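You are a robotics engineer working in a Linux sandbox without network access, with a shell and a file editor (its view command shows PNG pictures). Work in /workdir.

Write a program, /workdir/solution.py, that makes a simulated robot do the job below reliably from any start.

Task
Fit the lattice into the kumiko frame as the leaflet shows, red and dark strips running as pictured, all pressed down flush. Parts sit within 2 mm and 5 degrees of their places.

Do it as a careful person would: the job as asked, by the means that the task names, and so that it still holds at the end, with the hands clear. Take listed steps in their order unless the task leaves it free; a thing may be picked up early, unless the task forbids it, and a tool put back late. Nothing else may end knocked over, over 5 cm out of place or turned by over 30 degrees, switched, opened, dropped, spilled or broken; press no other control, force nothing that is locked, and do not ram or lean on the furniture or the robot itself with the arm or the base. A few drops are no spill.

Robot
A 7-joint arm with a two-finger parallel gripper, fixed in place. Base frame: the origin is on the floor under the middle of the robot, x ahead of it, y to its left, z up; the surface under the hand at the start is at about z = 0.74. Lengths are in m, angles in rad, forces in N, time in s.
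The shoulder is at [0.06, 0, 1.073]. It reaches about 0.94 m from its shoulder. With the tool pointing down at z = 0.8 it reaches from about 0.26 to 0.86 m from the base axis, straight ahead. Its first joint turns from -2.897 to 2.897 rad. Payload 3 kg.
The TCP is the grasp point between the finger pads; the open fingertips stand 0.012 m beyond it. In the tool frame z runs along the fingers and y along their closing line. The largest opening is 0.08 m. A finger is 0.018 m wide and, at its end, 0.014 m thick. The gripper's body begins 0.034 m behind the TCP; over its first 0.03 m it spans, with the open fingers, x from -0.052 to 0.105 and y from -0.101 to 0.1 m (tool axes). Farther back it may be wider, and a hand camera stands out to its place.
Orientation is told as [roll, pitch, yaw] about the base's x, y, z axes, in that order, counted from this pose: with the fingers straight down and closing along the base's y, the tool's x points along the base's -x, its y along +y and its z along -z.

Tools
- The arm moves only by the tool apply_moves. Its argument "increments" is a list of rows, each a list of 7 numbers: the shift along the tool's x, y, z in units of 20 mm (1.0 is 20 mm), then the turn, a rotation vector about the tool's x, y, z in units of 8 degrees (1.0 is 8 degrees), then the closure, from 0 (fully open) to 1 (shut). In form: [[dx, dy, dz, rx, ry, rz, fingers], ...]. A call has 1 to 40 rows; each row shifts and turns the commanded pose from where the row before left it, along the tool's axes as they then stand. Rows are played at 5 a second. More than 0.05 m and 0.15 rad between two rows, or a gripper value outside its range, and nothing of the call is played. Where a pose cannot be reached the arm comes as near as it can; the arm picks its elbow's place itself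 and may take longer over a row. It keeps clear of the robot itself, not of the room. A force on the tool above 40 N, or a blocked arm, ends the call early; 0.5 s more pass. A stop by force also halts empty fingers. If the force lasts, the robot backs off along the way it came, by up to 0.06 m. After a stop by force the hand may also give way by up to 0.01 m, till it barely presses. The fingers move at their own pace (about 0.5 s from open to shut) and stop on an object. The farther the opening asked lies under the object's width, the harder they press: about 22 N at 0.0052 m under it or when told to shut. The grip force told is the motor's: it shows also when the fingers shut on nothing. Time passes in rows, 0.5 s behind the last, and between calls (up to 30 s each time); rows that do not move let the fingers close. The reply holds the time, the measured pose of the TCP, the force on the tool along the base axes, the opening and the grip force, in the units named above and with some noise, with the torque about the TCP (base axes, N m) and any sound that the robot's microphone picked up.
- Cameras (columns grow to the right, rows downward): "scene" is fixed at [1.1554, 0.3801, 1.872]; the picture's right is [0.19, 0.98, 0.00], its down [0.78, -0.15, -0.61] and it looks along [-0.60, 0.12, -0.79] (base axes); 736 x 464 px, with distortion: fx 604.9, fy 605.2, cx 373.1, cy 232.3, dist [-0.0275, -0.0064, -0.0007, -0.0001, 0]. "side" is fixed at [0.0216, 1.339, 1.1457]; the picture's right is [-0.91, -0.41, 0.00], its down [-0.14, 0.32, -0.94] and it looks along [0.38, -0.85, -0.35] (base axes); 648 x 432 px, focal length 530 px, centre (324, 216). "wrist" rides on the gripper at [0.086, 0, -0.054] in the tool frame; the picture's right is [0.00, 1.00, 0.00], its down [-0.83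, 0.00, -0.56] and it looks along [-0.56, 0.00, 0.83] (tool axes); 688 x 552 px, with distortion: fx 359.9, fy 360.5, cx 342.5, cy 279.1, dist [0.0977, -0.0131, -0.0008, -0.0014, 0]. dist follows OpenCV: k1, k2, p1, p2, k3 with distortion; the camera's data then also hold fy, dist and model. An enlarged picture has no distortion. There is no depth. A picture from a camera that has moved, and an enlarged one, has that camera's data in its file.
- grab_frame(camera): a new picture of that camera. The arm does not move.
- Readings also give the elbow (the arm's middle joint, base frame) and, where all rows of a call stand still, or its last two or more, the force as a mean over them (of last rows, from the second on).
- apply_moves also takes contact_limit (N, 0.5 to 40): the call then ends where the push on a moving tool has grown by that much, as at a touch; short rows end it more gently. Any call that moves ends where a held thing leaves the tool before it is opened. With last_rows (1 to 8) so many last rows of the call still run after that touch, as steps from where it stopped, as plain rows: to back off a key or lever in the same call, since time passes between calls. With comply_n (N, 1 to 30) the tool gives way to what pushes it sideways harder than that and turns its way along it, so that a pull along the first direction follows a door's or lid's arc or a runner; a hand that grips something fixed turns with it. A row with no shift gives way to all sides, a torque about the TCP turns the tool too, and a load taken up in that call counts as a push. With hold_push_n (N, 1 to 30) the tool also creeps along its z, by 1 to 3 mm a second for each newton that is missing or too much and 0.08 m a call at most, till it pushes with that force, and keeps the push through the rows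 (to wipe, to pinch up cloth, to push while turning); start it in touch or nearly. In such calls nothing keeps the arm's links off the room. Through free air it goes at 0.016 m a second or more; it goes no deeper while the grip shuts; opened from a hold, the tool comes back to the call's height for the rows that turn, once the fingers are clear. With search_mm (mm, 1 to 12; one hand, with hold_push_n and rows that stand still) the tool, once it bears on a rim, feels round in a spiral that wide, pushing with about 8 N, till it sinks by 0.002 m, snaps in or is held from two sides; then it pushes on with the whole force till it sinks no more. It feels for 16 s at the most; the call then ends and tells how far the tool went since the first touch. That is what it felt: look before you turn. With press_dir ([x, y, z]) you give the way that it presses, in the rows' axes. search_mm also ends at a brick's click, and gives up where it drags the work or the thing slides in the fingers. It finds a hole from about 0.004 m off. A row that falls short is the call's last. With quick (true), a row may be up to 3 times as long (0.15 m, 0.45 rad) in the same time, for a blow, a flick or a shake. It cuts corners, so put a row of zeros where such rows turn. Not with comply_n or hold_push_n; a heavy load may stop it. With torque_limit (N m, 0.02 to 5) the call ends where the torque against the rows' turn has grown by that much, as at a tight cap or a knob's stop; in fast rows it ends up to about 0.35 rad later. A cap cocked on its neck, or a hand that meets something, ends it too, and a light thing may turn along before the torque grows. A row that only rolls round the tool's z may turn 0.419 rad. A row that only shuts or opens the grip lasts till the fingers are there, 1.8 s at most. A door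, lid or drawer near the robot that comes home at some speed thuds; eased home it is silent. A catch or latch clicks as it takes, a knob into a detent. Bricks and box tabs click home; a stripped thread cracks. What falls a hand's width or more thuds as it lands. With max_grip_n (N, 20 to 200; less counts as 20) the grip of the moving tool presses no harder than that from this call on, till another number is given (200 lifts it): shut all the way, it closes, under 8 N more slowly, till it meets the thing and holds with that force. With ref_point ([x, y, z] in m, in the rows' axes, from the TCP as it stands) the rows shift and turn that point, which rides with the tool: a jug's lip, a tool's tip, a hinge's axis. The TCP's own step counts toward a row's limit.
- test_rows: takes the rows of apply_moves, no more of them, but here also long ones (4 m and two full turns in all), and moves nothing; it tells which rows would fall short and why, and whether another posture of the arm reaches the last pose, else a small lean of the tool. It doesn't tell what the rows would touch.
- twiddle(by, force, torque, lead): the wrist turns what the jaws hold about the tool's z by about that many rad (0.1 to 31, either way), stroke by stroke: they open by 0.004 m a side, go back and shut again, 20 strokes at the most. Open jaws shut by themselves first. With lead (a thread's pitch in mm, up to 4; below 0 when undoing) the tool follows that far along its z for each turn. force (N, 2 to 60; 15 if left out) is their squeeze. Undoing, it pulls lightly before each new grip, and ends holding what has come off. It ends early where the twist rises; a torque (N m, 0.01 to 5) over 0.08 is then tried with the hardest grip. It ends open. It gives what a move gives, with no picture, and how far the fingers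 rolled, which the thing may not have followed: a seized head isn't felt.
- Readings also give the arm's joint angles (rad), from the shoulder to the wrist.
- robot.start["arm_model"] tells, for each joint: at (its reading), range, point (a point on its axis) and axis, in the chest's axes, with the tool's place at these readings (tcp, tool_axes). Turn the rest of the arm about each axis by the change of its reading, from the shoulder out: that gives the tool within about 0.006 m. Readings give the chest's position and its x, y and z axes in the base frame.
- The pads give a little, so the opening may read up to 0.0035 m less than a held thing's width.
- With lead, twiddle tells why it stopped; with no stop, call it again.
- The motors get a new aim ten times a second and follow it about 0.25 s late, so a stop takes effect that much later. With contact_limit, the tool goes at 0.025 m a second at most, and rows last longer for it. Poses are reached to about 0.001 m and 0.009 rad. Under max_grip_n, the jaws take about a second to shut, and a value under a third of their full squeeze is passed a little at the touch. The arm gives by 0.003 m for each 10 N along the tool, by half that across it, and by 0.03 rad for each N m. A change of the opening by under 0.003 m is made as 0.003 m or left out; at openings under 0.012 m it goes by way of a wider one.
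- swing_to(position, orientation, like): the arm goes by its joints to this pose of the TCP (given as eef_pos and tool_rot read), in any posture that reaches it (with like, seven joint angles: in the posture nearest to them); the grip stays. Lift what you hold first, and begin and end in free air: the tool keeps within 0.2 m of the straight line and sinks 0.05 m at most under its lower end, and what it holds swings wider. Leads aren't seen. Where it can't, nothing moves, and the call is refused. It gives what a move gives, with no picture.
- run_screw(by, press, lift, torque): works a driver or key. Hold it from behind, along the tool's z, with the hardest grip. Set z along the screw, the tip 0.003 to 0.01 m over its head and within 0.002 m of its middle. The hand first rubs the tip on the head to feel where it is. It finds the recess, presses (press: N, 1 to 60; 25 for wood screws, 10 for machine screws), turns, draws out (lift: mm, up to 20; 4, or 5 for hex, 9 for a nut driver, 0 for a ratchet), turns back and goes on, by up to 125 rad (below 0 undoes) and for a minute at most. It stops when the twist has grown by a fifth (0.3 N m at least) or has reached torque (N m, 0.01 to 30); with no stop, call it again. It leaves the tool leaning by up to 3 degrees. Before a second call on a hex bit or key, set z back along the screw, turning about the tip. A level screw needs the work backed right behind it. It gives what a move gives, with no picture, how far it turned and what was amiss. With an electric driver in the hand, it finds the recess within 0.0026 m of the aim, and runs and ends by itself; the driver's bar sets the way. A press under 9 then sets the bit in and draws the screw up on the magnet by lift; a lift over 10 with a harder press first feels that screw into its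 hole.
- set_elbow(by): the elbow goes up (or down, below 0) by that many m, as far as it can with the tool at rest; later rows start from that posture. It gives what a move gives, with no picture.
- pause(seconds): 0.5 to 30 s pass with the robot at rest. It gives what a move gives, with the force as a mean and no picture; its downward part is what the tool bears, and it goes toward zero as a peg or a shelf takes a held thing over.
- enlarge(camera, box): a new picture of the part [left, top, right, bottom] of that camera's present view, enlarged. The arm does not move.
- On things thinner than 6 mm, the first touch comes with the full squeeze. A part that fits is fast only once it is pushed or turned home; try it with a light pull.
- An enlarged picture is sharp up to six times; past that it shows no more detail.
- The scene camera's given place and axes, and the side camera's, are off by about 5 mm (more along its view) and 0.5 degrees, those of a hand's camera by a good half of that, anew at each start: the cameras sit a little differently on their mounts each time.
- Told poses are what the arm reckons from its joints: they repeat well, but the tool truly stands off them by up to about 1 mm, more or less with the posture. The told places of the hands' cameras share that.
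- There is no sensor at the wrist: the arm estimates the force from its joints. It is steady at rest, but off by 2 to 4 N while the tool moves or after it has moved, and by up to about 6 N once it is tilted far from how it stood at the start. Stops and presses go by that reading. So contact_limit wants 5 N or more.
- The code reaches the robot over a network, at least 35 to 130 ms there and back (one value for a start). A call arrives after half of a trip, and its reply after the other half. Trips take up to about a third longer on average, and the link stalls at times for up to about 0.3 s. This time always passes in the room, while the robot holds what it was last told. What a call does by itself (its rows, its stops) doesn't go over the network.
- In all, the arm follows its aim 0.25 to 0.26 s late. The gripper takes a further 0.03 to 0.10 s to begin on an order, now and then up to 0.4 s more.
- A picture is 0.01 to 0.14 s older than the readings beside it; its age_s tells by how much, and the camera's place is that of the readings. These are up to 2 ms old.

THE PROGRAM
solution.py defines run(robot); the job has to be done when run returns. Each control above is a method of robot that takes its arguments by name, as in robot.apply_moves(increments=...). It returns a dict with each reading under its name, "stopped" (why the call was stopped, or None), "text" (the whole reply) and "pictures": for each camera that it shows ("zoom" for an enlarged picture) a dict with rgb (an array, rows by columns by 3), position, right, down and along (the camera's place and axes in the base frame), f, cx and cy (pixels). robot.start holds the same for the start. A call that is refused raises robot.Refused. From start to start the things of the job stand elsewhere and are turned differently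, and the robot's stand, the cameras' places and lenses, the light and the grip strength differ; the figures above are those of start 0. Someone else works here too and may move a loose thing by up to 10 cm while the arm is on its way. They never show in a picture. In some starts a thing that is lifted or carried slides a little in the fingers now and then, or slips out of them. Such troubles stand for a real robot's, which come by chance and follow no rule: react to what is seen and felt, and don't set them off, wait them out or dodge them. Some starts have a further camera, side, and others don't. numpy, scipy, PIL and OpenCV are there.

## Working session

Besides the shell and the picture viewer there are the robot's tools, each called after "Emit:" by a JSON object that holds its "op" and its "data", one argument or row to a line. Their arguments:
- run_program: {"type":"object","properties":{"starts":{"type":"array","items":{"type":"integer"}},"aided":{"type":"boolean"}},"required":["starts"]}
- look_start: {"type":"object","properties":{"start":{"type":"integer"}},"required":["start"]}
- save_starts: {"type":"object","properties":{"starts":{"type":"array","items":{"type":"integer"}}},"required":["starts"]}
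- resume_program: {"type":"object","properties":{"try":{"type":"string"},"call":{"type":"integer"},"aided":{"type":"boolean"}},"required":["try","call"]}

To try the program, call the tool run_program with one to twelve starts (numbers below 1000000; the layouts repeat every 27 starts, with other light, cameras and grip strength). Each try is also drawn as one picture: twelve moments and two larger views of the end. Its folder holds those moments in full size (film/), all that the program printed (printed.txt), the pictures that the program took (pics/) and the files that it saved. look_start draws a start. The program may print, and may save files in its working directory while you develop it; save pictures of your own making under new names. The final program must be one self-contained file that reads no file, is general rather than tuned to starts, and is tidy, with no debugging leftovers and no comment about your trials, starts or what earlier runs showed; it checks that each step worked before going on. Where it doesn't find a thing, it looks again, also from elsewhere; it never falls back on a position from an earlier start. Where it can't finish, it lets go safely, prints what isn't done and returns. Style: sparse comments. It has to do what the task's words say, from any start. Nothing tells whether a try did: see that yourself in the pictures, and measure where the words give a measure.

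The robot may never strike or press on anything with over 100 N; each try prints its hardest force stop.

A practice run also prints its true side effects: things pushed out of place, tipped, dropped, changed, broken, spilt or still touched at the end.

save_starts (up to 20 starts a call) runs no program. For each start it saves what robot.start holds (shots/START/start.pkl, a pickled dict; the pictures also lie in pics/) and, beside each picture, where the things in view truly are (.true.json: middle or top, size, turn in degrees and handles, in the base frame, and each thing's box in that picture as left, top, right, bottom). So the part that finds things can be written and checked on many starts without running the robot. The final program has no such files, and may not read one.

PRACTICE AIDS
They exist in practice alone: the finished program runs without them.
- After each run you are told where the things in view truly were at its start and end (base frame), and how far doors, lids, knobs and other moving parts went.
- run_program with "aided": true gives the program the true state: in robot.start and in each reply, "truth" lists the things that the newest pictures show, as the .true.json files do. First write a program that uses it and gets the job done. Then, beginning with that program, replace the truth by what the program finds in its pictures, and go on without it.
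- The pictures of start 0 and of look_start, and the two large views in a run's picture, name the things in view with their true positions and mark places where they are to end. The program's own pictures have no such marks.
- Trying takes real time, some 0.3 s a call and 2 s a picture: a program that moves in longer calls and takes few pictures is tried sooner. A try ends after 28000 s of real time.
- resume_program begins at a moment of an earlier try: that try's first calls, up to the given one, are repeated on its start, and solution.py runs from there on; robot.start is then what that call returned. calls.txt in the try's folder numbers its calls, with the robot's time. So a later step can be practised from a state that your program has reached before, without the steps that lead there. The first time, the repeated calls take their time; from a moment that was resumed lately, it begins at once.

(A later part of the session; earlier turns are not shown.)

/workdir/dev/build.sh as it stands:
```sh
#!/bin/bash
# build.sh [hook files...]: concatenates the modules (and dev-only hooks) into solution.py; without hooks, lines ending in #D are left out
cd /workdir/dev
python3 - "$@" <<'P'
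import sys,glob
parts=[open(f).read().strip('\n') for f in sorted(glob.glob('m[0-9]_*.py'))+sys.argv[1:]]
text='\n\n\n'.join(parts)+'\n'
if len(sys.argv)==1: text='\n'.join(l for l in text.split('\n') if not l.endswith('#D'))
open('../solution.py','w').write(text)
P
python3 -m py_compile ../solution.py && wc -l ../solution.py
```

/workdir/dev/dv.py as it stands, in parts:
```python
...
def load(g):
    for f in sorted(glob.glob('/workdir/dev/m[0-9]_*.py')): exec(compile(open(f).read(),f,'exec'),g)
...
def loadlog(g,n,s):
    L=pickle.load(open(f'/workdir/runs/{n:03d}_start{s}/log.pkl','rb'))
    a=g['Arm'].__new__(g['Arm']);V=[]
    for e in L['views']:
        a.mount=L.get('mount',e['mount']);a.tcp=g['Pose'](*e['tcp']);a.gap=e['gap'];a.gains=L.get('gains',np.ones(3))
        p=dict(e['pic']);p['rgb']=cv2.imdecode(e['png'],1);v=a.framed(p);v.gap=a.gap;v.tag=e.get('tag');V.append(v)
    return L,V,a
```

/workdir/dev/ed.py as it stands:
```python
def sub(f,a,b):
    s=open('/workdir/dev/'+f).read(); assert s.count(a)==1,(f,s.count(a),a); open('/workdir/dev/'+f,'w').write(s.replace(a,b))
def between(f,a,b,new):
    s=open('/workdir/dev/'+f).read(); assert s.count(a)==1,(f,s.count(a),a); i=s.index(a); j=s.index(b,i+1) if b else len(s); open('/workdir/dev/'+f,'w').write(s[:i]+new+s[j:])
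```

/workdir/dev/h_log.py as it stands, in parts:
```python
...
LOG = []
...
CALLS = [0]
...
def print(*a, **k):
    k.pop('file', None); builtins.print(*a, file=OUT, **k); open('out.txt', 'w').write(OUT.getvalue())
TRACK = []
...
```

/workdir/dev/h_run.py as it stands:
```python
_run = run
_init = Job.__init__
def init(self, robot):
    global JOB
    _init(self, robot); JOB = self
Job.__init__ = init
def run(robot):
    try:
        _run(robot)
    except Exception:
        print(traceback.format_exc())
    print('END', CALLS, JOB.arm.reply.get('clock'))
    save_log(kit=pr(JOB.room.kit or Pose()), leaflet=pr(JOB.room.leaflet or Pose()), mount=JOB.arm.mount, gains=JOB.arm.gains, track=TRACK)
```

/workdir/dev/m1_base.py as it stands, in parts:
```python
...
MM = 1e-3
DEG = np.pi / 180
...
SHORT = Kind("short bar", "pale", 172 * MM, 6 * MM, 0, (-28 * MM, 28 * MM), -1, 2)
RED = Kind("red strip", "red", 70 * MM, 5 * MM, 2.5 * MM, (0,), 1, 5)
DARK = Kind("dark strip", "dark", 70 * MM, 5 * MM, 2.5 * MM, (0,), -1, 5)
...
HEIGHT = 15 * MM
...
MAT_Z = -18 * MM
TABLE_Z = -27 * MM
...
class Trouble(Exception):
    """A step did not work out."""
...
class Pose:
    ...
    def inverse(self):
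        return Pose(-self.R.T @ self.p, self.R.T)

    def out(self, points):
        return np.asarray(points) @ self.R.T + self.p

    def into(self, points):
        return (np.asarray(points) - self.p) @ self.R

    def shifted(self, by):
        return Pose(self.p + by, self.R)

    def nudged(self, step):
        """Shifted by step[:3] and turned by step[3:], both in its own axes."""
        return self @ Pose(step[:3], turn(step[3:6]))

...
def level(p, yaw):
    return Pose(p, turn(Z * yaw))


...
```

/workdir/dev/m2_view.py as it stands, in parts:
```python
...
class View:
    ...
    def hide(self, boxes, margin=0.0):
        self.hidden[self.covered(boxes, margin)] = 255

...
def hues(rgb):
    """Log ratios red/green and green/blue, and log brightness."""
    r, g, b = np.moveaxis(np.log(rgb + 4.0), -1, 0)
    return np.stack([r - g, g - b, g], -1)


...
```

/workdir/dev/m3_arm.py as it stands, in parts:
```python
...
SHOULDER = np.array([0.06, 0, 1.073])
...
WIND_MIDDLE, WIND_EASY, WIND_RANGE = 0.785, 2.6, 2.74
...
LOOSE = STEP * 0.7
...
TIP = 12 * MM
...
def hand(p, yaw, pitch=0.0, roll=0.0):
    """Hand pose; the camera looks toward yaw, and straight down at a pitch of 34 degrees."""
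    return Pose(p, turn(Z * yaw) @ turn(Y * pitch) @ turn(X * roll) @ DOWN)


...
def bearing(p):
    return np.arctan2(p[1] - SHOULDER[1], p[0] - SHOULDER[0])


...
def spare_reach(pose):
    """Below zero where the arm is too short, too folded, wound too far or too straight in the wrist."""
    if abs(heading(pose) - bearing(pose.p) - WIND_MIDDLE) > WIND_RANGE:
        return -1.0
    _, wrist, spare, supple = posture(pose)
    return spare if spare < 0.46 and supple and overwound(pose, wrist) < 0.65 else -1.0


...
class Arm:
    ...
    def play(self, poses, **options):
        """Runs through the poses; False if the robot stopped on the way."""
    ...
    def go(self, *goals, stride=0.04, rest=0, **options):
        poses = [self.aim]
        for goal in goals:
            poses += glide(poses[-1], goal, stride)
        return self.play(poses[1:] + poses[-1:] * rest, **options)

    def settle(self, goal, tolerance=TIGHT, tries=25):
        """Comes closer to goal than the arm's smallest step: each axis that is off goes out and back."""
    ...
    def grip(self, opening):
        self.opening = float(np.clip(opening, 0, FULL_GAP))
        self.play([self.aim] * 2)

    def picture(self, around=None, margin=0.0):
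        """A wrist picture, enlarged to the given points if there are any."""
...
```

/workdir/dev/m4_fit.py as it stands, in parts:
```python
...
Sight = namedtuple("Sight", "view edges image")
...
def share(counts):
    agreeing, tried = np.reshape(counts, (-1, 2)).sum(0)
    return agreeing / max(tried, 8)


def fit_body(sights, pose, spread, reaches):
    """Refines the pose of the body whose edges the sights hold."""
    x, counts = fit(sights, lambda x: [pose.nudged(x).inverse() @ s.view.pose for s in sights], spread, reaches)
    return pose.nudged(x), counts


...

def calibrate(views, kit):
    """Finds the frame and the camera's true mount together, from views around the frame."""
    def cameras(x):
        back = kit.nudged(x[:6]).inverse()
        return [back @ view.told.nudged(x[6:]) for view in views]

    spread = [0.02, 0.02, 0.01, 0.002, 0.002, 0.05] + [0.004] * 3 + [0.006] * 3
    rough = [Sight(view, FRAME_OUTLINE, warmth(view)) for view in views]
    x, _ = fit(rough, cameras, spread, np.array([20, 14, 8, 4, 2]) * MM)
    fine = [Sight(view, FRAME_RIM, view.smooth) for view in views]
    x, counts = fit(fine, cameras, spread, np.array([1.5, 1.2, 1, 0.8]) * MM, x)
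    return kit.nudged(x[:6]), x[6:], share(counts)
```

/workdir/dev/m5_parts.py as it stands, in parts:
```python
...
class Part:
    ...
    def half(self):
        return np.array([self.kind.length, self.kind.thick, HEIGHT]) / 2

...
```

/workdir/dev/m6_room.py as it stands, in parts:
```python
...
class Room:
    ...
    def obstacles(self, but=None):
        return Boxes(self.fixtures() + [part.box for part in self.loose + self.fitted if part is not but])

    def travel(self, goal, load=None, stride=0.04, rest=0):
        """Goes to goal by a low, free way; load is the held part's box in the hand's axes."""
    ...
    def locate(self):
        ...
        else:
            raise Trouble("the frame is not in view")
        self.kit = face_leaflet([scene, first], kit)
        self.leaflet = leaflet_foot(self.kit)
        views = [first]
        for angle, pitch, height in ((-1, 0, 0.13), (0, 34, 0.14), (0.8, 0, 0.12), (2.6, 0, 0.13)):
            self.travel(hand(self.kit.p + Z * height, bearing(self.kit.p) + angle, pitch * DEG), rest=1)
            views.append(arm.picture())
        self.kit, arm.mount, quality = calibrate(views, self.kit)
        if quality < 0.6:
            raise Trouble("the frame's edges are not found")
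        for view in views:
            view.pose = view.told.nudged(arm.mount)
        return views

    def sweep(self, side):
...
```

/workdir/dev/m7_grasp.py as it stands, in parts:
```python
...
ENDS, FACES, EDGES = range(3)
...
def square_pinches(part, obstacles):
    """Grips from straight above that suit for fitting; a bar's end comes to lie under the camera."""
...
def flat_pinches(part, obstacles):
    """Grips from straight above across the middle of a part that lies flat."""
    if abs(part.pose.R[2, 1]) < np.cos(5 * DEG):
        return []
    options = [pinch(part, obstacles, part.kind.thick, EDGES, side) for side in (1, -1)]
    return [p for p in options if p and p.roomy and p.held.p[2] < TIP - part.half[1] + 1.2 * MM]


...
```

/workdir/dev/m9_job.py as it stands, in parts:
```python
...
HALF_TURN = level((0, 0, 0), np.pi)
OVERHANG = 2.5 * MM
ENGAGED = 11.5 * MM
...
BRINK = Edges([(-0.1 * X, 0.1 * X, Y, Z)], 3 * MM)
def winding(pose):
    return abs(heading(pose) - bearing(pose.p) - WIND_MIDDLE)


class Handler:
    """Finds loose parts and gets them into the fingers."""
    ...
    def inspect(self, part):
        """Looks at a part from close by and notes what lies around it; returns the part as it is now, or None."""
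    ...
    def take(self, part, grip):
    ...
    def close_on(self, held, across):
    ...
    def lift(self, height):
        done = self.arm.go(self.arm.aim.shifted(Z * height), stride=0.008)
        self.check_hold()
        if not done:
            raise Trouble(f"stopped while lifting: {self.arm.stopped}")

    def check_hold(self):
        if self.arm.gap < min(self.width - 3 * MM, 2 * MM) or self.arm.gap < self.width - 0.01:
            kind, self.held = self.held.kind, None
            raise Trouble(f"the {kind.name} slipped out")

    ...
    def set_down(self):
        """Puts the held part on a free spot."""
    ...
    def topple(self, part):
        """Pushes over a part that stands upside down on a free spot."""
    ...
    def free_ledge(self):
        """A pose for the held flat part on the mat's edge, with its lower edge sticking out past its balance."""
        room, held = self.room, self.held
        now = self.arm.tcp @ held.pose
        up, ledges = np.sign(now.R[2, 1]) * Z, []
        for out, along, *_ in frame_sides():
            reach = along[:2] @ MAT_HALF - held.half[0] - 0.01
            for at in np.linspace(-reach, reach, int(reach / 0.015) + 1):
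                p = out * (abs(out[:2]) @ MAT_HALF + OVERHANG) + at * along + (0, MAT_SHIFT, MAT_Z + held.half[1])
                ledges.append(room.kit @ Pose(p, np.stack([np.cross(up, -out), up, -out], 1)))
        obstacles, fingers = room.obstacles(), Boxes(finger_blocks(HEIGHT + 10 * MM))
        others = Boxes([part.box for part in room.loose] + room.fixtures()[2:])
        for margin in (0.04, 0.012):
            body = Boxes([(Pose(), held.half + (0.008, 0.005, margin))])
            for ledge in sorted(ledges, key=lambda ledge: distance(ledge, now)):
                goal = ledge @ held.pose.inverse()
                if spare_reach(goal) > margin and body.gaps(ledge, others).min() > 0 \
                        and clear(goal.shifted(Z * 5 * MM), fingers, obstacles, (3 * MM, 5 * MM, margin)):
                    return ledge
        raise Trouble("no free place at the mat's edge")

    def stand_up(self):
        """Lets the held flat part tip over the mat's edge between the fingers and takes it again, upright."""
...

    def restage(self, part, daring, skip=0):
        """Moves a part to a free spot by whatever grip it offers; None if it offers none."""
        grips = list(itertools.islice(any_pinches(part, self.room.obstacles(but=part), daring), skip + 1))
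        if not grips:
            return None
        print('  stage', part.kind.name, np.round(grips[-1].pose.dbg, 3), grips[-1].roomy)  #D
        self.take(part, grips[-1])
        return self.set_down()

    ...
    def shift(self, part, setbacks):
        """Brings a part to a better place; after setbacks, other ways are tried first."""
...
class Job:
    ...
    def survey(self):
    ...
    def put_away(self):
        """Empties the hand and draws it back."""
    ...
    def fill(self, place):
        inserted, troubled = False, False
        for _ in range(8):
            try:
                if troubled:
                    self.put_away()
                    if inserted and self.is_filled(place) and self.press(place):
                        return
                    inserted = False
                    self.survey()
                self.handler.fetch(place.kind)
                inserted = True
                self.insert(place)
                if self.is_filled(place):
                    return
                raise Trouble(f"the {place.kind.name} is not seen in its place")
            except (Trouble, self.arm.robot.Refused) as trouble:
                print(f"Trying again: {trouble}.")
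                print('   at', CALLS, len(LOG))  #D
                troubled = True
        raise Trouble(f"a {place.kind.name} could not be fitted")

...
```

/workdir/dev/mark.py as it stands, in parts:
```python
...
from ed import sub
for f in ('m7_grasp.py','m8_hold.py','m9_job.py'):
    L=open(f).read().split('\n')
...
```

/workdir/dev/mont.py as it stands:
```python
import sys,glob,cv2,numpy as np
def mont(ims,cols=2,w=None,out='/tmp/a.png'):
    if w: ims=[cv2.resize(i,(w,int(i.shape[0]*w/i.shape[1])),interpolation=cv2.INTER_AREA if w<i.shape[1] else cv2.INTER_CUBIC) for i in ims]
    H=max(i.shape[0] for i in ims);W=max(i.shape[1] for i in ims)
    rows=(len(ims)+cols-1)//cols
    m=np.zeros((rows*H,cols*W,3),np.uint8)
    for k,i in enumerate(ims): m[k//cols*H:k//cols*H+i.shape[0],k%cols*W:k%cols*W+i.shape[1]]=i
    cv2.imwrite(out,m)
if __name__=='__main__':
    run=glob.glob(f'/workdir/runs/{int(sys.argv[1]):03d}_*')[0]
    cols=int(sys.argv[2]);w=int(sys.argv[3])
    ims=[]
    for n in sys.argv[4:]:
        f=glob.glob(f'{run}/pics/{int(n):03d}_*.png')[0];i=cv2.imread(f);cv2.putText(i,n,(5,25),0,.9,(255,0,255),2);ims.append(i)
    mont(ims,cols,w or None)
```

```bash
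cd /workdir/dev; cat > e1.py <<'P'
from ed import *
sub('m4_fit.py','''def calibrate(views, kit):
    """Finds the frame and the camera's true mount together, from views around the frame."""''','''def calibrate(views, kit, height_spread):
    """Finds the level frame and the camera's true mount together, from views around the frame."""''')
sub('m4_fit.py','spread = [0.02, 0.02, 0.01, 0.002, 0.002, 0.05]','spread = [0.02, 0.02, height_spread, 1e-6, 1e-6, 0.05]')
sub('m6_room.py','''        self.kit, arm.mount, quality = calibrate(views, self.kit)
        if quality < 0.6:
            raise Trouble("the frame's edges are not found")
        for view in views:
            view.pose = view.told.nudged(arm.mount)
        return views
''','''        self.kit, arm.mount, quality = calibrate(views, self.kit, 0.01)
        if quality < 0.6:
            raise Trouble("the frame's edges are not found")
        rise = self.feel_rim()
        print('rim', round(rise * 1e3, 2), quality, arm.mount * 1e3)  #D
        if abs(rise) < 3 * MM:
            self.kit, arm.mount, quality = calibrate(views, self.kit.shifted(Z * rise), 1e-6)
        print('   ', quality, arm.mount * 1e3)  #D
        for view in views:
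            view.pose = view.told.nudged(arm.mount)
        return views

    def feel_rim(self):
        """By how much the frame's top is higher to the touch than in the pictures."""
        arm = self.arm
        spot = min((self.kit.out([side * 0.093, 0, TIP]) for side in (-1, 1)), key=lambda p: np.linalg.norm(p - SHOULDER))
        pose = hand(spot, bearing(spot) + WIND_MIDDLE)
        arm.opening = 0
        self.travel(pose.shifted(Z * 0.02), rest=2)
        arm.go(pose.shifted(-Z * 8 * MM), stride=0.002, contact_limit=12)
        rise = arm.tcp.p[2] - spot[2]
        arm.go(pose.shifted(Z * 0.03))
        return rise
''')
P
python3 e1.py; cat > t_cal.py <<'P'
from dv import *
g=globals();load(g)
for a in sys.argv[1:]:
    n,s=map(int,a.split(':'))
    L,V,arm=loadlog(g,n,s); kit0=Pose(*L['kit'])
    pr=[float(l.split()[2]) for l in open(f'../runs/{n:03d}_start{s}/out.txt') if l.startswith('   press')]
    rise=np.median([p for p in pr if abs(p)<2.5])
    k0=level(kit0.p,kit0.yaw)
    k,m,q=calibrate(V[:5],k0,0.01)
    k2,m2,q2=calibrate(V[:5],k0.shifted(Z*rise*1e-3),1e-6)
    print(s,'tilt %.2f'%(np.arccos(kit0.R[2,2])/DEG),'old z %.2f'%(kit0.p[2]*1e3-767),'touch z %.2f'%(kit0.p[2]*1e3-767+rise),'level z %.2f'%(k.p[2]*1e3-767),'q %.2f %.2f'%(q,q2),L['mount']*1e3,m2*1e3,(k2.p-kit0.p)[:2]*1e3)
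    del L,V
P
python3 t_cal.py 25:13 25:54 25:55 25:63 25:65 25:68 25:71 25:72 25:75
```

```text
13 tilt 0.04 old z -0.20 touch z 0.19 level z -0.22 q 0.98 0.98 [ 1.011 -2.804  2.906 -4.815  4.675  3.789] [ 0.972 -2.507  2.591 -4.372  4.79   3.991] [0.011 0.   ]
54 tilt 0.07 old z 0.04 touch z -0.22 level z 0.01 q 0.97 0.97 [-2.706  0.679  6.588  3.132  6.521  0.542] [-2.703  0.514  6.776  2.859  6.472  0.603] [ 0.001 -0.05 ]
55 tilt 0.13 old z -0.10 touch z 0.19 level z -0.13 q 0.99 0.99 [-2.824 -3.14   7.103  2.945  5.346  7.455] [-2.748 -2.896  6.888  3.411  5.035  6.984] [-0.027 -0.001]
63 tilt 0.07 old z -0.29 touch z 0.04 level z -0.24 q 0.99 0.99 [-0.021 -2.141  4.397 -4.593 -0.092 -1.997] [-0.045 -1.89   4.137 -4.182 -0.005 -1.896] [0.03  0.049]
65 tilt 0.01 old z -0.41 touch z 0.00 level z -0.42 q 0.99 1.00 [-1.446 -2.933  2.191 -4.723  0.53  -6.409] [-1.418 -2.607  1.87  -4.157  0.414 -6.394] [ 0.025 -0.011]
68 tilt 0.01 old z 0.13 touch z 0.35 level z 0.12 q 0.99 0.99 [-1.532  1.756  5.591 -1.61  -0.407 -1.675] [-1.525  1.923  5.426 -1.312 -0.459 -1.724] [0.018 0.   ]
71 tilt 0.03 old z 0.13 touch z 0.01 level z 0.12 q 0.99 0.99 [ 2.045  0.606  0.064 -2.901  5.667 -1.878] [ 2.045  0.511  0.156 -3.087  5.668 -1.905] [-0.008  0.017]
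72 tilt 0.35 old z -0.04 touch z 1.46 level z 0.09 q 0.92 0.83 [  0.539  -0.821   2.46   -0.32    2.286 -11.624] [ 0.266  0.445  1.604  1.081  3.296 -6.948] [0.377 0.072]
75 tilt 0.08 old z 0.33 touch z 0.42 level z 0.33 q 0.99 0.99 [-0.641  2.185 -2.351  1.627  1.241 -8.381] [-0.681  2.279 -2.431  1.837  1.355 -8.124] [ 0.017 -0.042]
```

```bash
cd /workdir/dev; sed -n 1,62p ../runs/025_start74/out.txt | cut -c1-140; cat t_ins.py t_fg.py | head -50
```

```text
survey [2, 2, 5, 5] leaflet [  2. 189. -27.] 12
  inspect long bar [-255.   79.  -11.] tilt 0 q 0.91 15
  rest 16 q 1.00 0.92 [ 0.1  0.2 -0.5] [-0.  0. -0.] 0.0053
  insert long bar [ 0.06 -0.11 -0.18] force 10 [50] 17
   press 15 -0.07 None
   press 15 -0.22 None
   press 15 0.08 None
   shows long bar [[76 76]] pale [ 0.   0.2 -0.1]
  inspect long bar [-255.  121.  -11.] tilt 0 q 0.94 22
   STOP stopped in row 24: the held thing left the tool; the command ['rest_on_rim', 'travel', 'go', 'play']
Trying again: stopped on the way: stopped in row 24: the held thing left the tool; the commanded pose is now the measured one. [86] 23
   shows long bar [[37 78]] pale [-0.  -0.4  0. ]
   shows long bar [[ 62 102]] pale [-0.3  0.1  0. ]
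   press 15 8.42 None
   press 25 8.12 None
   press 32 8.12 None
   press 15 13.37 None
   press 25 13.67 None
   press 32 11.87 None
   press 15 -6.02 None
survey [0, 3, 5, 4] leaflet [ -2. 189. -27.] 35
  inspect long bar [34. 30. -8.] tilt 89 q 0.57 38
  inspect: no long bar [34. 30. -8.] q 0.57 41
Trying again: no long bar is in sight. [123] 41
survey [1, 2, 3, 6] leaflet [ -2. 191. -27.] 51
  inspect short bar [ 23.  35. -11.] tilt 10 q 0.55 54
  stage short bar [ 1. -1.  0.  0.  0.  0.] True
Trying again: the short bar has moved. [143] 55
survey [1, 2, 5, 4] leaflet [ -2. 189. -27.] 65
  inspect long bar [23. 32. -7.] tilt 90 q 0.64 68
  shove long bar [28. -5.  0.] False
  inspect: no long bar [47. 27.  3.] q 0.64 72
Trying again: no long bar is in sight. [169] 72
survey [2, 1, 4, 5] leaflet [  1. 191. -27.] 82
  inspect short bar [24. 32. -6.] tilt 90 q 0.65 85
  shove short bar [28. -5.  0.] False
  inspect long bar [38. 30. -8.] tilt 89 q 0.56 89
  inspect long bar [33. 30. -8.] tilt 90 q 0.57 92
  stage long bar [ 2. -1.  0.  0.  0.  0.] True
  inspect: no long bar [240.  30. -15.] q 1.00 96
Trying again: no long bar is in sight. [213] 96
survey [1, 3, 5, 5] leaflet [ -3. 191. -27.] 106
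  inspect long bar [194.  29.  -6.] tilt 90 q 0.87 109
  stage long bar [2. 1. 0. 0. 0. 0.] True
   STOP stopped in row 4: the held thing left the tool; the commande ['set_down', 'travel', 'go', 'play']
Trying again: stopped on the way: stopped in row 4: the held thing left the tool; the commanded pose is now the measured one. [242] 110
survey [1, 2, 5, 5] leaflet [  2. 191. -27.] 120
  inspect long bar [238.  30. -15.] tilt 90 q 0.85 123
   STOP stopped in row 3: the held thing left the tool; the commande ['stand_up', 'travel', 'go', 'play']
Trying again: stopped on the way: stopped in row 3: the held thing left the tool; the commanded pose is now the measured one. [271] 124
survey [1, 2, 5, 5] leaflet [ -1. 189. -27.] 134
  inspect long bar [237.  25. -15.] tilt 90 q 0.85 137
  stand_up brink [-0.   -1.18 -0.  ] [[34 34]] at [ 0.3   0.22 -0.71] 139
  inspect long bar [271. -60. -10.] tilt 0 q 0.86 142
  rest 143 q 1.00 0.89 [ 0.7  0.4 -0.6] [ 1.   0.3 -0. ] 0.0053
  insert long bar [-0.03  0.19 -0.08] force 10 [340] 144
   press 15 0.12 None
   press 15 -0.23 None
   press 15 -0.02 None
   shows long bar [[74 78]] pale [ 0.  -0.  -0.1]
  inspect short bar [255.  81. -10.] tilt 0 q 0.82 149
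  rest 150 q 0.98 0.83 [ 0.9 -0.5 -0.3] [-0.5 -0.2 -0.1] 0.0053
from t_parts import *
r,s=map(int,sys.argv[1].split(':'));L,V,a=loadlog(globals(),r,s);room=Room(a);room.kit=Pose(*L['kit']);room.leaflet=Pose(*L['leaflet'])
for arg in sys.argv[2:]:
    n,u,v=map(int,arg.split(','))
    for p in room.search(V[n-3:n],np.array([u,v,0])*MM,(.13,.13)): print(n,p.kind.name,np.round(room.kit.into(p.pose.p)*1e3,1),'tilt %.0f q %.2f'%(p.tilt/DEG,p.quality))
from t_parts import *
r,s=map(int,sys.argv[1].split(':'));L,V,a=loadlog(globals(),r,s);room=Room(a);room.kit=kit=Pose(*L['kit']);room.leaflet=Pose(*L['leaflet'])
n,u,v=map(int,sys.argv[2].split(','));views=[room.prepare(x) for x in V[n-3:n]];c=np.array([u,v,0])*MM
for st in straight_runs(solid_spots(views,kit,c,(.13,.13))):
    print(st)
    if st[2]>.035:
      for kind in (RED,LONG,SHORT):
        p=max((fit_part(views,kit,kind,pose) for pose in guesses(kit,kind,*st)),key=lambda p:plausibility(p,st[2]))
        print('   ',kind.name,np.round(kit.into(p.pose.p)*1e3),'%.0f %.2f'%(p.tilt/DEG,p.quality),colour_of(p,views))
ims=[]
for v in views:
    f=np.dstack([v.strips*255]*3).astype(np.uint8);f[v.hidden>0]=(90,0,0);f[(v.telling<.5)&(v.hidden==0)]=(0,70,0);ims.append(f)
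mont(ims,3,460)
```

```bash
cd /workdir/dev; cat > e2.py <<'P'
from ed import *
between('m9_job.py','''        goal = ledge @ held.pose.inverse()
        arm.settle(goal.shifted(Z * 4 * MM), LOOSE / 2)''','''    def restage(''','''        for farther in np.arange(4) * MM:
            goal = ledge.shifted(out * farther) @ held.pose.inverse()
            arm.settle(goal.shifted(Z * 4 * MM), LOOSE / 2)
            self.check_hold()
            arm.go(goal.shifted(-Z * 4 * MM), stride=0.0015, contact_limit=6)
            e = goal.into(arm.tcp.p)  #D
            arm.grip(HEIGHT + 3.5 * MM)
            arm.grip(0)
            print('  stand_up brink', np.round(brink.into(found.p)[1] * 1e3, 2), counts, 'at', np.round(e * 1e3, 2), 'gap %.1f' % (arm.gap * 1e3), len(LOG))  #D
            if arm.gap < HEIGHT - 2 * MM:
                break
        upright = level(goal.out(held.pose.p) + Z * (TABLE_Z - MAT_Z - held.half[1] + HEIGHT / 2), ledge.yaw)
        self.close_on(Part(held.kind, goal.inverse() @ upright), FACES)
        self.lift(0.03)

''')
sub('m9_job.py','OVERHANG = 2.5 * MM','OVERHANG = 1.5 * MM')
sub('m9_job.py','''                if spare_reach(goal) > margin and body.gaps''','''                if spare_reach(goal.shifted(-ledge.R[:, 2] * margin)) > margin and spare_reach(goal) > margin and body.gaps''')
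P
python3 e2.py; cat > h_flip.py <<'P'
def build(self):
    global OVERHANG
    self.survey()
    room, handler = self.room, self.handler
    rng = np.random.default_rng()
    for kind, n in ((RED, 4), (DARK, 4), (SHORT, 2)):
        try:
            part = min((p for p in room.loose if p.kind is kind and square_pinches(p, room.obstacles(but=p))), key=lambda p: np.linalg.norm(p.pose.p - SHOULDER))
            part = handler.inspect(part)
            handler.take(part, min(square_pinches(part, room.obstacles(but=part)), key=lambda grip: winding(grip.pose)))
            for i in range(n):
                OVERHANG = (0.8, 1.6)[i % 2] * MM
                part = handler.inspect(handler.topple(handler.set_down()))
                if not flat_pinches(part, room.obstacles(but=part)):
                    part = handler.inspect(handler.shift(part, 0))
                handler.take(part, min(flat_pinches(part, room.obstacles(but=part)), key=lambda grip: winding(grip.pose)))
                print('TRIAL', kind.name, OVERHANG * 1e3)
                handler.stand_up()
                print('OK')
            handler.set_down()
        except (Trouble, ValueError, AttributeError, self.arm.robot.Refused) as trouble:
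            print(f"Trying again: {trouble}.", CALLS, len(LOG))
            self.put_away()
            self.survey()
    self.todo = []
Job.build = build
P
./build.sh h_log.py h_flip.py h_run.py
```

```text
1974 ../solution.py
```

Emit:
{"op": "run_program", "data": {
  "starts": [72,4,0],
  "aided": true
}}

```text
start 72: the program ran to its end; ended at 560 s after 394 calls; force stops 2, the hardest at 40 N; side effects: none; picture: runs/027_start72/film.png
truly, at the start (base frame, m): long lattice bar middle [0.639, 0.158, 0.756], turned 136.0 degrees; short lattice bar middle [0.231, 0.704, 0.743], turned 51.0 degrees; long lattice bar middle [0.668, 0.187, 0.756], turned 133.0 degrees; short lattice bar middle [0.314, 0.437, 0.756], turned 133.0 degrees; red padauk strip middle [0.598, 0.136, 0.756], turned -55.0 degrees; dark walnut strip middle [0.233, 0.571, 0.756], turned 75.0 degrees; red padauk strip middle [0.766, 0.194, 0.756], turned 109.0 degrees; dark walnut strip middle [0.294, 0.546, 0.756], turned -163.0 degrees; red padauk strip middle [0.694, 0.377, 0.756], turned -167.0 degrees; dark walnut strip middle [0.352, 0.65, 0.756], turned 123.0 degrees; red padauk strip middle [0.842, 0.334, 0.756], turned 51.0 degrees; dark walnut strip middle [0.4, 0.744, 0.756], turned -80.0 degrees; red padauk strip middle [0.64, 0.524, 0.756], turned -62.0 degrees; dark walnut strip middle [0.424, 0.65, 0.756], turned 128.0 degrees; kumiko leaflet middle [0.358, 0.196, 0.873], turned 137.0 degrees; oak kumiko frame middle [0.545, 0.424, 0.758], turned 135.0 degrees
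truly, at the end (base frame, m): long lattice bar middle [0.638, 0.158, 0.756], turned 136.0 degrees; short lattice bar middle [0.231, 0.704, 0.743], turned 51.0 degrees; long lattice bar middle [0.668, 0.188, 0.756], turned 133.0 degrees; short lattice bar middle [0.314, 0.437, 0.756], turned 133.0 degrees; red padauk strip middle [0.598, 0.136, 0.756], turned -55.0 degrees; dark walnut strip middle [0.233, 0.572, 0.756], turned 75.0 degrees; red padauk strip middle [0.783, 0.061, 0.742], turned 47.0 degrees; dark walnut strip middle [0.768, 0.078, 0.747], turned 45.0 degrees; red padauk strip middle [0.693, 0.377, 0.756], turned -167.0 degrees; dark walnut strip middle [0.352, 0.651, 0.756], turned 123.0 degrees; red padauk strip middle [0.841, 0.334, 0.756], turned 51.0 degrees; dark walnut strip middle [0.4, 0.744, 0.756], turned -80.0 degrees; red padauk strip middle [0.64, 0.524, 0.756], turned -62.0 degrees; dark walnut strip middle [0.424, 0.651, 0.756], turned 128.0 degrees; oak kumiko frame middle [0.544, 0.425, 0.758], turned 135.0 degrees; kumiko kit board middle [0.537, 0.418, 0.748], turned 135.0 degrees

start 4: the program ran to its end; ended at 660 s after 441 calls; force stops 0; side effects: none; picture: runs/027_start4/film.png
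truly, at the start (base frame, m): long lattice bar middle [0.828, 0.068, 0.756], turned -93.0 degrees; short lattice bar middle [0.613, -0.34, 0.756], turned 90.0 degrees; long lattice bar middle [0.79, -0.034, 0.756], turned 91.0 degrees; short lattice bar middle [0.745, -0.32, 0.756], turned -89.0 degrees; red padauk strip middle [0.847, 0.237, 0.754], turned 178.0 degrees; dark walnut strip middle [0.846, -0.308, 0.749], turned 137.0 degrees; red padauk strip middle [0.685, 0.223, 0.756], turned 109.0 degrees; dark walnut strip middle [0.524, -0.285, 0.756], turned 129.0 degrees; red padauk strip middle [0.639, 0.303, 0.756], turned -156.0 degrees; dark walnut strip middle [0.531, -0.346, 0.756], turned -166.0 degrees; red padauk strip middle [0.555, 0.159, 0.756], turned 93.0 degrees; dark walnut strip middle [0.715, -0.388, 0.756], turned 94.0 degrees; red padauk strip middle [0.529, 0.169, 0.756], turned 86.0 degrees; dark walnut strip middle [0.716, -0.444, 0.756], turned 171.0 degrees; oak kumiko frame middle [0.665, -0.065, 0.758], turned -90.0 degrees; kumiko kit board middle [0.675, -0.065, 0.748], turned -90.0 degrees
truly, at the end (base frame, m): long lattice bar middle [0.829, 0.069, 0.756], turned -92.0 degrees; short lattice bar middle [0.607, -0.364, 0.756], turned 60.0 degrees; long lattice bar middle [0.791, -0.033, 0.756], turned 91.0 degrees; short lattice bar middle [0.747, -0.319, 0.756], turned -88.0 degrees; red padauk strip middle [0.848, 0.238, 0.754], turned 177.0 degrees; dark walnut strip middle [0.848, -0.308, 0.749], turned 134.0 degrees; red padauk strip middle [0.685, 0.224, 0.756], turned 109.0 degrees; dark walnut strip middle [0.547, -0.273, 0.756], turned 90.0 degrees; red padauk strip middle [0.639, 0.304, 0.756], turned -156.0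 degrees; dark walnut strip middle [0.531, -0.346, 0.756], turned -161.0 degrees; red padauk strip middle [0.549, 0.159, 0.751], turned 93.0 degrees; dark walnut strip middle [0.717, -0.388, 0.756], turned 94.0 degrees; red padauk strip middle [0.555, 0.346, 0.742], turned 2.0 degrees; dark walnut strip middle [0.718, -0.443, 0.756], turned 171.0 degrees; oak kumiko frame middle [0.666, -0.065, 0.758], turned -90.0 degrees; kumiko kit board middle [0.676, -0.065, 0.748], turned -90.0 degrees

start 0: the program ran to its end; ended at 660 s after 445 calls; force stops 0; side effects: none; picture: runs/027_start0/film.png
truly, at the start (base frame, m): long lattice bar middle [0.461, 0.338, 0.756], turned -45.0 degrees; short lattice bar middle [0.338, 0.792, 0.756], turned 139.0 degrees; long lattice bar middle [0.527, 0.329, 0.756], turned 133.0 degrees; short lattice bar middle [0.284, 0.67, 0.756], turned 46.0 degrees; red padauk strip middle [0.572, 0.373, 0.756], turned 46.0 degrees; dark walnut strip middle [0.12, 0.826, 0.756], turned -54.0 degrees; red padauk strip middle [0.489, 0.211, 0.747], turned 153.0 degrees; dark walnut strip middle [0.185, 0.566, 0.756], turned 152.0 degrees; red padauk strip middle [0.658, 0.311, 0.756], turned -42.0 degrees; dark walnut strip middle [0.074, 0.707, 0.756], turned -23.0 degrees; red padauk strip middle [0.668, 0.51, 0.756], turned 177.0 degrees; dark walnut strip middle [0.176, 0.675, 0.756], turned -168.0 degrees; red padauk strip middle [0.538, 0.472, 0.756], turned 106.0 degrees; dark walnut strip middle [0.119, 0.72, 0.756], turned 144.0 degrees; kumiko leaflet middle [0.186, 0.372, 0.873], turned 136.0 degrees; oak kumiko frame middle [0.403, 0.566, 0.758], turned 135.0 degrees
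truly, at the end (base frame, m): long lattice bar middle [0.46, 0.34, 0.756], turned -45.0 degrees; short lattice bar middle [0.337, 0.794, 0.756], turned 139.0 degrees; long lattice bar middle [0.525, 0.331, 0.756], turned 133.0 degrees; short lattice bar middle [0.276, 0.693, 0.752], turned 45.0 degrees; red padauk strip middle [0.7, 0.354, 0.756], turned 45.0 degrees; dark walnut strip middle [0.119, 0.828, 0.756], turned -54.0 degrees; red padauk strip middle [0.489, 0.211, 0.747], turned 153.0 degrees; dark walnut strip middle [0.184, 0.567, 0.756], turned 152.0 degrees; red padauk strip middle [0.656, 0.313, 0.756], turned -42.0 degrees; dark walnut strip middle [0.072, 0.709, 0.756], turned -23.0 degrees; red padauk strip middle [0.667, 0.511, 0.756], turned 177.0 degrees; dark walnut strip middle [0.594, 0.375, 0.756], turned 45.0 degrees; red padauk strip middle [0.537, 0.473, 0.756], turned 106.0 degrees; dark walnut strip middle [0.118, 0.722, 0.756], turned 144.0 degrees; oak kumiko frame middle [0.402, 0.567, 0.758], turned 135.0 degrees; kumiko kit board middle [0.394, 0.561, 0.748], turned 135.0 degrees
```

```bash
cd /workdir/dev; for s in 72 4 0; do echo == $s; grep -v "^  inspect.*q 0.[6-9]\|^survey" ../runs/027_start$s/out.txt | cut -c1-130 | sed 's/stand_up brink//' | tr '\n' ' ' | sed 's/TRIAL/\nT/g; s/  */ /g'; echo; done
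```

```text
== 72
rim 1.4 0.9733707077785564 [ 0.185 -0.829 2.615 -0.145 3.709 -9.611] 0.8892782060266293 [ 0.158 0.32 1.47 1.621 3.896 -9.968] 
T red strip 0.8 -1.24 [[32 34]] at [ 0.12 0.37 -0.2 ] gap 4.2 22 OK 
T red strip 1.6 -1.66 [[32 34]] at [-0.38 -0.04 -0.3 ] gap 4.2 27 OK 
T red strip 0.8 -1.75 [[32 34]] at [-0.29 -0.22 -0.4 ] gap 4.2 32 OK 
T red strip 1.6 STOP stopped in row 2: the force on the tool passed its limit at ['build', 'stand_up', 'grip', 'play'] -1.84 [[32 34]] at [ 0.29 -0. -0.5 ] gap 0.0 37 gap 0.0 Trying again: the red strip is not in the fingers. [157] 37 
T dark strip 0.8 -1.98 [[32 34]] at [-0.04 -0.3 -0.3 ] gap 3.8 56 OK 
T dark strip 1.6 -1.97 [[32 34]] at [-0.21 0.08 -0.2 ] gap 3.8 61 OK 
T dark strip 0.8 STOP stopped in row 1: the force on the tool passed its limit at ['build', 'stand_up', 'grip', 'play'] -1.92 [[32 34]] at [-0.32 -0.46 -0.2 ] gap 0.0 66 gap 0.0 Trying again: the dark strip is not in the fingers. [278] 66 Trying again: min() iterable argument is empty. [295] 76 The lattice is fitted and pressed flush. END [308] 560.1 
== 4
rim -0.28 0.9916201117318436 [-0.11 0.801 2.385 -1.674 5.288 0.969] 0.9909154437456325 [-0.132 0.567 2.61 -2.114 5.383 0.957] 
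T red strip 0.8 1.36 [[34 34]] at [-0.17 0.18 -0.1 ] gap 4.2 21 OK 
T red strip 1.6 -0.26 [[34 34]] at [-0.41 -0.76 -0.1 ] gap 0.0 26 gap 0.0 Trying again: the red strip is not in the fingers. [108] 26 
T dark strip 0.8 0.89 [[35 35]] at [-0.12 0.12 0. ] gap 3.8 45 OK 
T dark strip 1.6 0.53 [[35 35]] at [-0.37 -0.05 0. ] gap 3.8 50 OK 
T dark strip 0.8 0.28 [[34 34]] at [-0.53 0.1 0. ] gap 3.8 55 OK 
T dark strip 1.6 -0.45 [[35 35]] at [-0.25 -0.03 -0.1 ] gap 3.8 60 OK 
T short bar 0.8 1.11 [[35 35]] at [-0.55 -0.58 -0.5 ] gap 5.0 69 OK 
T short bar 1.6 -0.16 [[34 34]] at [-0.64 -0.45 0.1 ] gap 5.0 74 OK The lattice is fitted and pressed flush. END [367] 659.8 
== 0
rim -0.09 0.9829931972789115 [-0.067 0.027 -5.824 -3.616 -0.789 -0.392] 0.9829931972789115 [-0.069 -0.046 -5.755 -3.748 -0.78 -0.368] 
T red strip 0.8 -0.36 [[36 36]] at [-0.15 0.33 -0.1 ] gap 14.1 21 -0.36 [[36 36]] at [-0.15 0.06 -0.2 ] gap 4.4 21 OK 
T red strip 1.6 -0.44 [[36 36]] at [-0.47 0.27 -0.2 ] gap 4.4 26 OK 
T red strip 0.8 -1.47 [[36 36]] at [-0.13 0.07 -0.4 ] gap 4.4 31 OK 
T red strip 1.6 -2.46 [[36 36]] at [-0.55 -0.06 -0.2 ] gap 4.4 36 OK 
T dark strip 0.8 0.0 [[ 0 36]] at [ 0.27 -0.16 -0.1 ] gap 4.1 45 OK 
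T dark strip 1.6 0.0 [[ 0 36]] at [ 0.1 0.14 -4.2 ] gap 4.1 50 OK 
T dark strip 0.8 0.0 [[ 0 35]] at [-0.06 0.26 -0.1 ] gap 4.1 55 OK 
T dark strip 1.6 0.0 [[ 0 35]] at [-0.16 -0.07 -0.4 ] gap 4.1 60 OK 
T short bar 0.8 Trying again: no free place at the mat's edge. [345] 68 The lattice is fitted and pressed flush. END [367] 660.1 
```

```bash
cd /workdir/dev; cat > h_flip2.py <<'P'
MODE = ['A']
def stand_up(self):
    arm, held = self.arm, self.held
    held.pose.p[2] = TIP - held.half[1]
    ledge = self.free_ledge()
    out = -ledge.R[:, 2]
    self.room.travel((ledge @ held.pose.inverse()).shifted(Z * 0.025 - 0.025 * out), held.box, rest=1)
    view = arm.picture()
    view.hide([(arm.tcp @ held.pose, held.half)], 2 * MM)
    brink = Pose(ledge.p - OVERHANG * out - Z * held.half[1], np.stack([np.cross(out, Z), out, Z], 1))
    green = Sight(view, BRINK, -hues(view.smooth)[..., 0].astype(np.float32))
    found, counts = fit_body([green], brink, [1e-4, 0.003, 1e-4, 1e-3, 1e-3, 0.005], np.array([2.5, 1.5, 1]) * MM)
    if share(counts) > 0.5:
        ledge = found @ brink.inverse() @ ledge
    goal = ledge @ held.pose.inverse()
    arm.settle(goal.shifted(Z * 4 * MM), LOOSE / 2)
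    self.check_hold()
    for force in (7, 10):
        arm.go(goal.shifted(-Z * 4 * MM), stride=0.0015, contact_limit=force)
        if arm.tcp.p[2] < goal.p[2] + 1.2 * MM: break
    e = (arm.tcp.p - goal.p) @ out
    arm.grip(HEIGHT + 3.5 * MM)
    arm.picture(arm.tcp.out([[0.035, 0, 0.012]]), 0.022)
    f0 = np.array(arm.reply['force'])
    if MODE[0] == 'A':
        goal = goal.shifted(out * (3.5 * MM - OVERHANG) + Z * 0.5 * MM)
        arm.go(goal, rest=1)
        arm.opening = 0
        arm.play([arm.aim] * 2, max_grip_n=20)
        arm.play([arm.aim] * 2, max_grip_n=200)
    else:
        goal = goal.shifted(out * (12 * MM - OVERHANG) + Z * 1.5 * MM)
        arm.go(goal, stride=0.002, rest=1)
        arm.picture(arm.tcp.out([[0.035, 0, 0.012]]), 0.022)
        print('f', np.round(np.array(arm.reply['force']) - f0, 0))
        goal = goal.shifted(-out * 6 * MM)
        arm.opening = 0
        arm.play([goal] * 3)
    print(MODE[0], 'brink', np.round(brink.into(found.p)[1] * 1e3, 2), counts, 'e %.1f' % (e * 1e3), 'gap %.1f' % (arm.gap * 1e3), 'f', np.round(np.array(arm.reply['force']) - f0, 0), 'dz %.1f' % ((arm.tcp.p[2] - goal.p[2]) * 1e3), len(LOG))
    upright = level(goal.out(held.pose.p) * (1, 1, 0) + Z * (self.room.kit.p[2] + TABLE_Z + HEIGHT / 2), ledge.yaw)
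    self.close_on(Part(held.kind, goal.inverse() @ upright), FACES)
    self.lift(0.03)
    MODE[0] = 'AB'[len(TRACK) % 2]
Handler.stand_up = stand_up
P
sed -i 's/(0.8, 1.6)/(1.4, 2.5)/' h_flip.py; ./build.sh h_log.py h_flip.py h_flip2.py h_run.py
```

```text
2020 ../solution.py
```

Emit:
{"op": "run_program", "data": {
  "starts": [72,4],
  "aided": true
}}

```text
start 72: the program ran to its end; ended at 354 s after 232 calls; force stops 1, the hardest at 40 N; side effects: none; picture: runs/028_start72/film.png
truly, at the start (base frame, m): long lattice bar middle [0.639, 0.158, 0.756], turned 136.0 degrees; short lattice bar middle [0.231, 0.704, 0.743], turned 51.0 degrees; long lattice bar middle [0.668, 0.187, 0.756], turned 133.0 degrees; short lattice bar middle [0.314, 0.437, 0.756], turned 133.0 degrees; red padauk strip middle [0.598, 0.136, 0.756], turned -55.0 degrees; dark walnut strip middle [0.233, 0.571, 0.756], turned 75.0 degrees; red padauk strip middle [0.766, 0.194, 0.756], turned 109.0 degrees; dark walnut strip middle [0.294, 0.546, 0.756], turned -163.0 degrees; red padauk strip middle [0.694, 0.377, 0.756], turned -167.0 degrees; dark walnut strip middle [0.352, 0.65, 0.756], turned 123.0 degrees; red padauk strip middle [0.842, 0.334, 0.756], turned 51.0 degrees; dark walnut strip middle [0.4, 0.744, 0.756], turned -80.0 degrees; red padauk strip middle [0.64, 0.524, 0.756], turned -62.0 degrees; dark walnut strip middle [0.424, 0.65, 0.756], turned 128.0 degrees; kumiko leaflet middle [0.358, 0.196, 0.873], turned 137.0 degrees; oak kumiko frame middle [0.545, 0.424, 0.758], turned 135.0 degrees
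truly, at the end (base frame, m): long lattice bar middle [0.639, 0.158, 0.756], turned 136.0 degrees; short lattice bar middle [0.231, 0.704, 0.743], turned 51.0 degrees; long lattice bar middle [0.668, 0.187, 0.756], turned 133.0 degrees; short lattice bar middle [0.314, 0.437, 0.756], turned 133.0 degrees; red padauk strip middle [0.598, 0.136, 0.756], turned -55.0 degrees; dark walnut strip middle [0.233, 0.571, 0.756], turned 75.0 degrees; red padauk strip middle [0.766, 0.194, 0.756], turned 109.0 degrees; dark walnut strip middle [0.656, 0.072, 0.751], turned -45.0 degrees; red padauk strip middle [0.694, 0.377, 0.756], turned -167.0 degrees; dark walnut strip middle [0.352, 0.65, 0.756], turned 123.0 degrees; red padauk strip middle [0.842, 0.334, 0.756], turned 51.0 degrees; dark walnut strip middle [0.4, 0.744, 0.756], turned -80.0 degrees; red padauk strip middle [0.775, 0.072, 0.742], turned -136.0 degrees; dark walnut strip middle [0.424, 0.65, 0.756], turned 128.0 degrees; oak kumiko frame middle [0.545, 0.424, 0.758], turned 135.0 degrees; kumiko kit board middle [0.538, 0.417, 0.748], turned 135.0 degrees

start 4: the program ran to its end; ended at 837 s after 571 calls; force stops 3, the hardest at 40 N; side effects: none; picture: runs/028_start4/film.png
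truly, at the start (base frame, m): long lattice bar middle [0.828, 0.068, 0.756], turned -93.0 degrees; short lattice bar middle [0.613, -0.34, 0.756], turned 90.0 degrees; long lattice bar middle [0.79, -0.034, 0.756], turned 91.0 degrees; short lattice bar middle [0.745, -0.32, 0.756], turned -89.0 degrees; red padauk strip middle [0.847, 0.237, 0.754], turned 178.0 degrees; dark walnut strip middle [0.846, -0.308, 0.749], turned 137.0 degrees; red padauk strip middle [0.685, 0.223, 0.756], turned 109.0 degrees; dark walnut strip middle [0.524, -0.285, 0.756], turned 129.0 degrees; red padauk strip middle [0.639, 0.303, 0.756], turned -156.0 degrees; dark walnut strip middle [0.531, -0.346, 0.756], turned -166.0 degrees; red padauk strip middle [0.555, 0.159, 0.756], turned 93.0 degrees; dark walnut strip middle [0.715, -0.388, 0.756], turned 94.0 degrees; red padauk strip middle [0.529, 0.169, 0.756], turned 86.0 degrees; dark walnut strip middle [0.716, -0.444, 0.756], turned 171.0 degrees; oak kumiko frame middle [0.665, -0.065, 0.758], turned -90.0 degrees; kumiko kit board middle [0.675, -0.065, 0.748], turned -90.0 degrees
truly, at the end (base frame, m): long lattice bar middle [0.828, 0.068, 0.756], turned -93.0 degrees; short lattice bar middle [0.639, -0.275, 0.756], turned 0.0 degrees; long lattice bar middle [0.79, -0.034, 0.756], turned 91.0 degrees; short lattice bar middle [0.745, -0.32, 0.756], turned -89.0 degrees; red padauk strip middle [0.848, 0.237, 0.754], turned 178.0 degrees; dark walnut strip middle [0.846, -0.308, 0.749], turned 137.0 degrees; red padauk strip middle [0.685, 0.223, 0.756], turned 109.0 degrees; dark walnut strip middle [0.505, -0.267, 0.742], turned 91.0 degrees; red padauk strip middle [0.639, 0.303, 0.756], turned -156.0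 degrees; dark walnut strip middle [0.531, -0.346, 0.756], turned -166.0 degrees; red padauk strip middle [0.549, 0.158, 0.751], turned 93.0 degrees; dark walnut strip middle [0.715, -0.388, 0.756], turned 94.0 degrees; red padauk strip middle [0.559, 0.351, 0.742], turned 0.0 degrees; dark walnut strip middle [0.716, -0.444, 0.756], turned 171.0 degrees; oak kumiko frame middle [0.665, -0.065, 0.758], turned -90.0 degrees; kumiko kit board middle [0.675, -0.065, 0.748], turned -90.0 degrees
```

```bash
cd /workdir/dev; for s in 72 4; do echo == $s; grep -v "^  inspect.*q 0.[6-9]\|^survey\|^rim" ../runs/028_start$s/out.txt | cut -c1-130 | sed 's/stand_up brink//' | tr '\n' ' ' | sed 's/TRIAL/\nT/g; s/  */ /g'; echo; done; cat t_show.py
```

```text
== 72
 0.9150877192982456 [ 0.194 0.294 1.396 1.346 3.793 -11.556] 
T red strip 1.4 STOP stopped in row 2: the force on the tool passed its limit at ['run', 'build', 'stand_up', 'play'] A brink -1.53 [[32 34]] e 0.5 gap 0.0 f [ 1. 2. -0.] dz 4.3 23 gap 0.0 Trying again: the red strip is not in the fingers. [72] 23 
T dark strip 1.4 A brink -0.47 [[ 3 34]] e 0.2 gap 14.1 f [-0. -0. 0.] dz -0.2 43 gap 0.0141 Trying again: the dark strip is not in the fingers. [135] 43 Trying again: min() iterable argument is empty. [153] 53 The lattice is fitted and pressed flush. END [169] 354.2 
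== 4
 0.988834612700628 [ 0.01 1.101 2.628 -0.237 5.174 -0.36 ] 
T red strip 1.4 A brink 0.8 [[34 34]] e 0.1 gap 4.2 f [ 0. -1. 0.] dz -0.5 22 OK 
T red strip 2.5 A brink 0.64 [[34 34]] e -0.0 gap 4.2 f [-4. 0. 4.] dz 2.4 28 OK STOP stopped in row 1: the force on the tool passed its limit at ['take', 'close_on', 'grip', 'play'] 
T red strip 1.4 A brink 0.64 [[34 34]] e -0.1 gap 4.2 f [ 1. -2. 0.] dz 0.3 34 OK 
T red strip 2.5 A brink 0.85 [[34 34]] e 0.5 gap 0.0 f [-0. -0. 0.] dz 0.2 40 gap 0.0 Trying again: the red strip is not in the fingers. [183] 40 STOP stopped in row 1: the force on the tool passed its limit at ['take', 'close_on', 'grip', 'play'] 
T dark strip 1.4 A brink 0.77 [[34 34]] e 0.0 gap 3.8 f [-0. 2. -2.] dz -0.3 60 OK 
T dark strip 2.5 STOP stopped in row 1: the force on the tool passed its limit at ['run', 'build', 'stand_up', 'play'] A brink 1.05 [[34 34]] e -0.4 gap 4.2 f [-2. -1. 0.] dz 0.7 66 OK 
T dark strip 1.4 f [ 1. 0. -3.] B brink 0.87 [[34 34]] e -0.2 gap 3.8 f [-1. 0. 0.] dz 1.1 73 OK 
T dark strip 2.5 f [ 1. -2. -2.] B brink 1.03 [[35 35]] e -0.0 gap 0.0 f [-1. -1. -1.] dz 0.1 80 gap 0.0 Trying again: the dark strip is not in the fingers. [367] 80 
T short bar 1.4 f [ 0. -0. -3.] B brink -0.33 [[34 34]] e 0.5 gap 5.0 f [-0. -2. -2.] dz -0.1 101 OK 
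T short bar 2.5 A brink -0.51 [[34 34]] e -0.2 gap 5.0 f [ 2. -2. 1.] dz 2.0 107 OK The lattice is fitted and pressed flush. END [464] 837.3 
from dv import *
load(globals())
r,s=map(int,sys.argv[1].split(':'));L,V,a=loadlog(globals(),r,s)
ims=[V[int(i)].rgb[:,:,::-1] for i in sys.argv[2:]]
w=int(os.environ.get('W',400));n=int(os.environ.get('N',4))
ims=[cv2.resize(i,(w,w*552//688),interpolation=cv2.INTER_AREA) for i in ims]
for i,k in zip(ims,sys.argv[2:]): cv2.putText(i,k,(5,20),0,.6,(0,0,255),2)
while len(ims)%n: ims.append(ims[0]*0)
if os.path.exists('/tmp/a.png'): os.remove('/tmp/a.png')
cv2.imwrite('/tmp/a.png',np.vstack([np.hstack(ims[i:i+n]) for i in range(0,len(ims),n)]))
```

```bash
cd /workdir/dev; W=300 N=5 python3 t_show.py 28:4 21 27 33 39 59 65 71 72 78 79 99 100 106; cp /tmp/a.png /tmp/b.png; W=300 N=5 python3 t_show.py 28:72 22 42; python3 -c "
import cv2,numpy as np
a=cv2.imread('/tmp/a.png');b=cv2.imread('/tmp/b.png');b[-a.shape[0]:,900:]=a[:,:600];cv2.imwrite('/tmp/a.png',b)"
```

```text
(no output)
```

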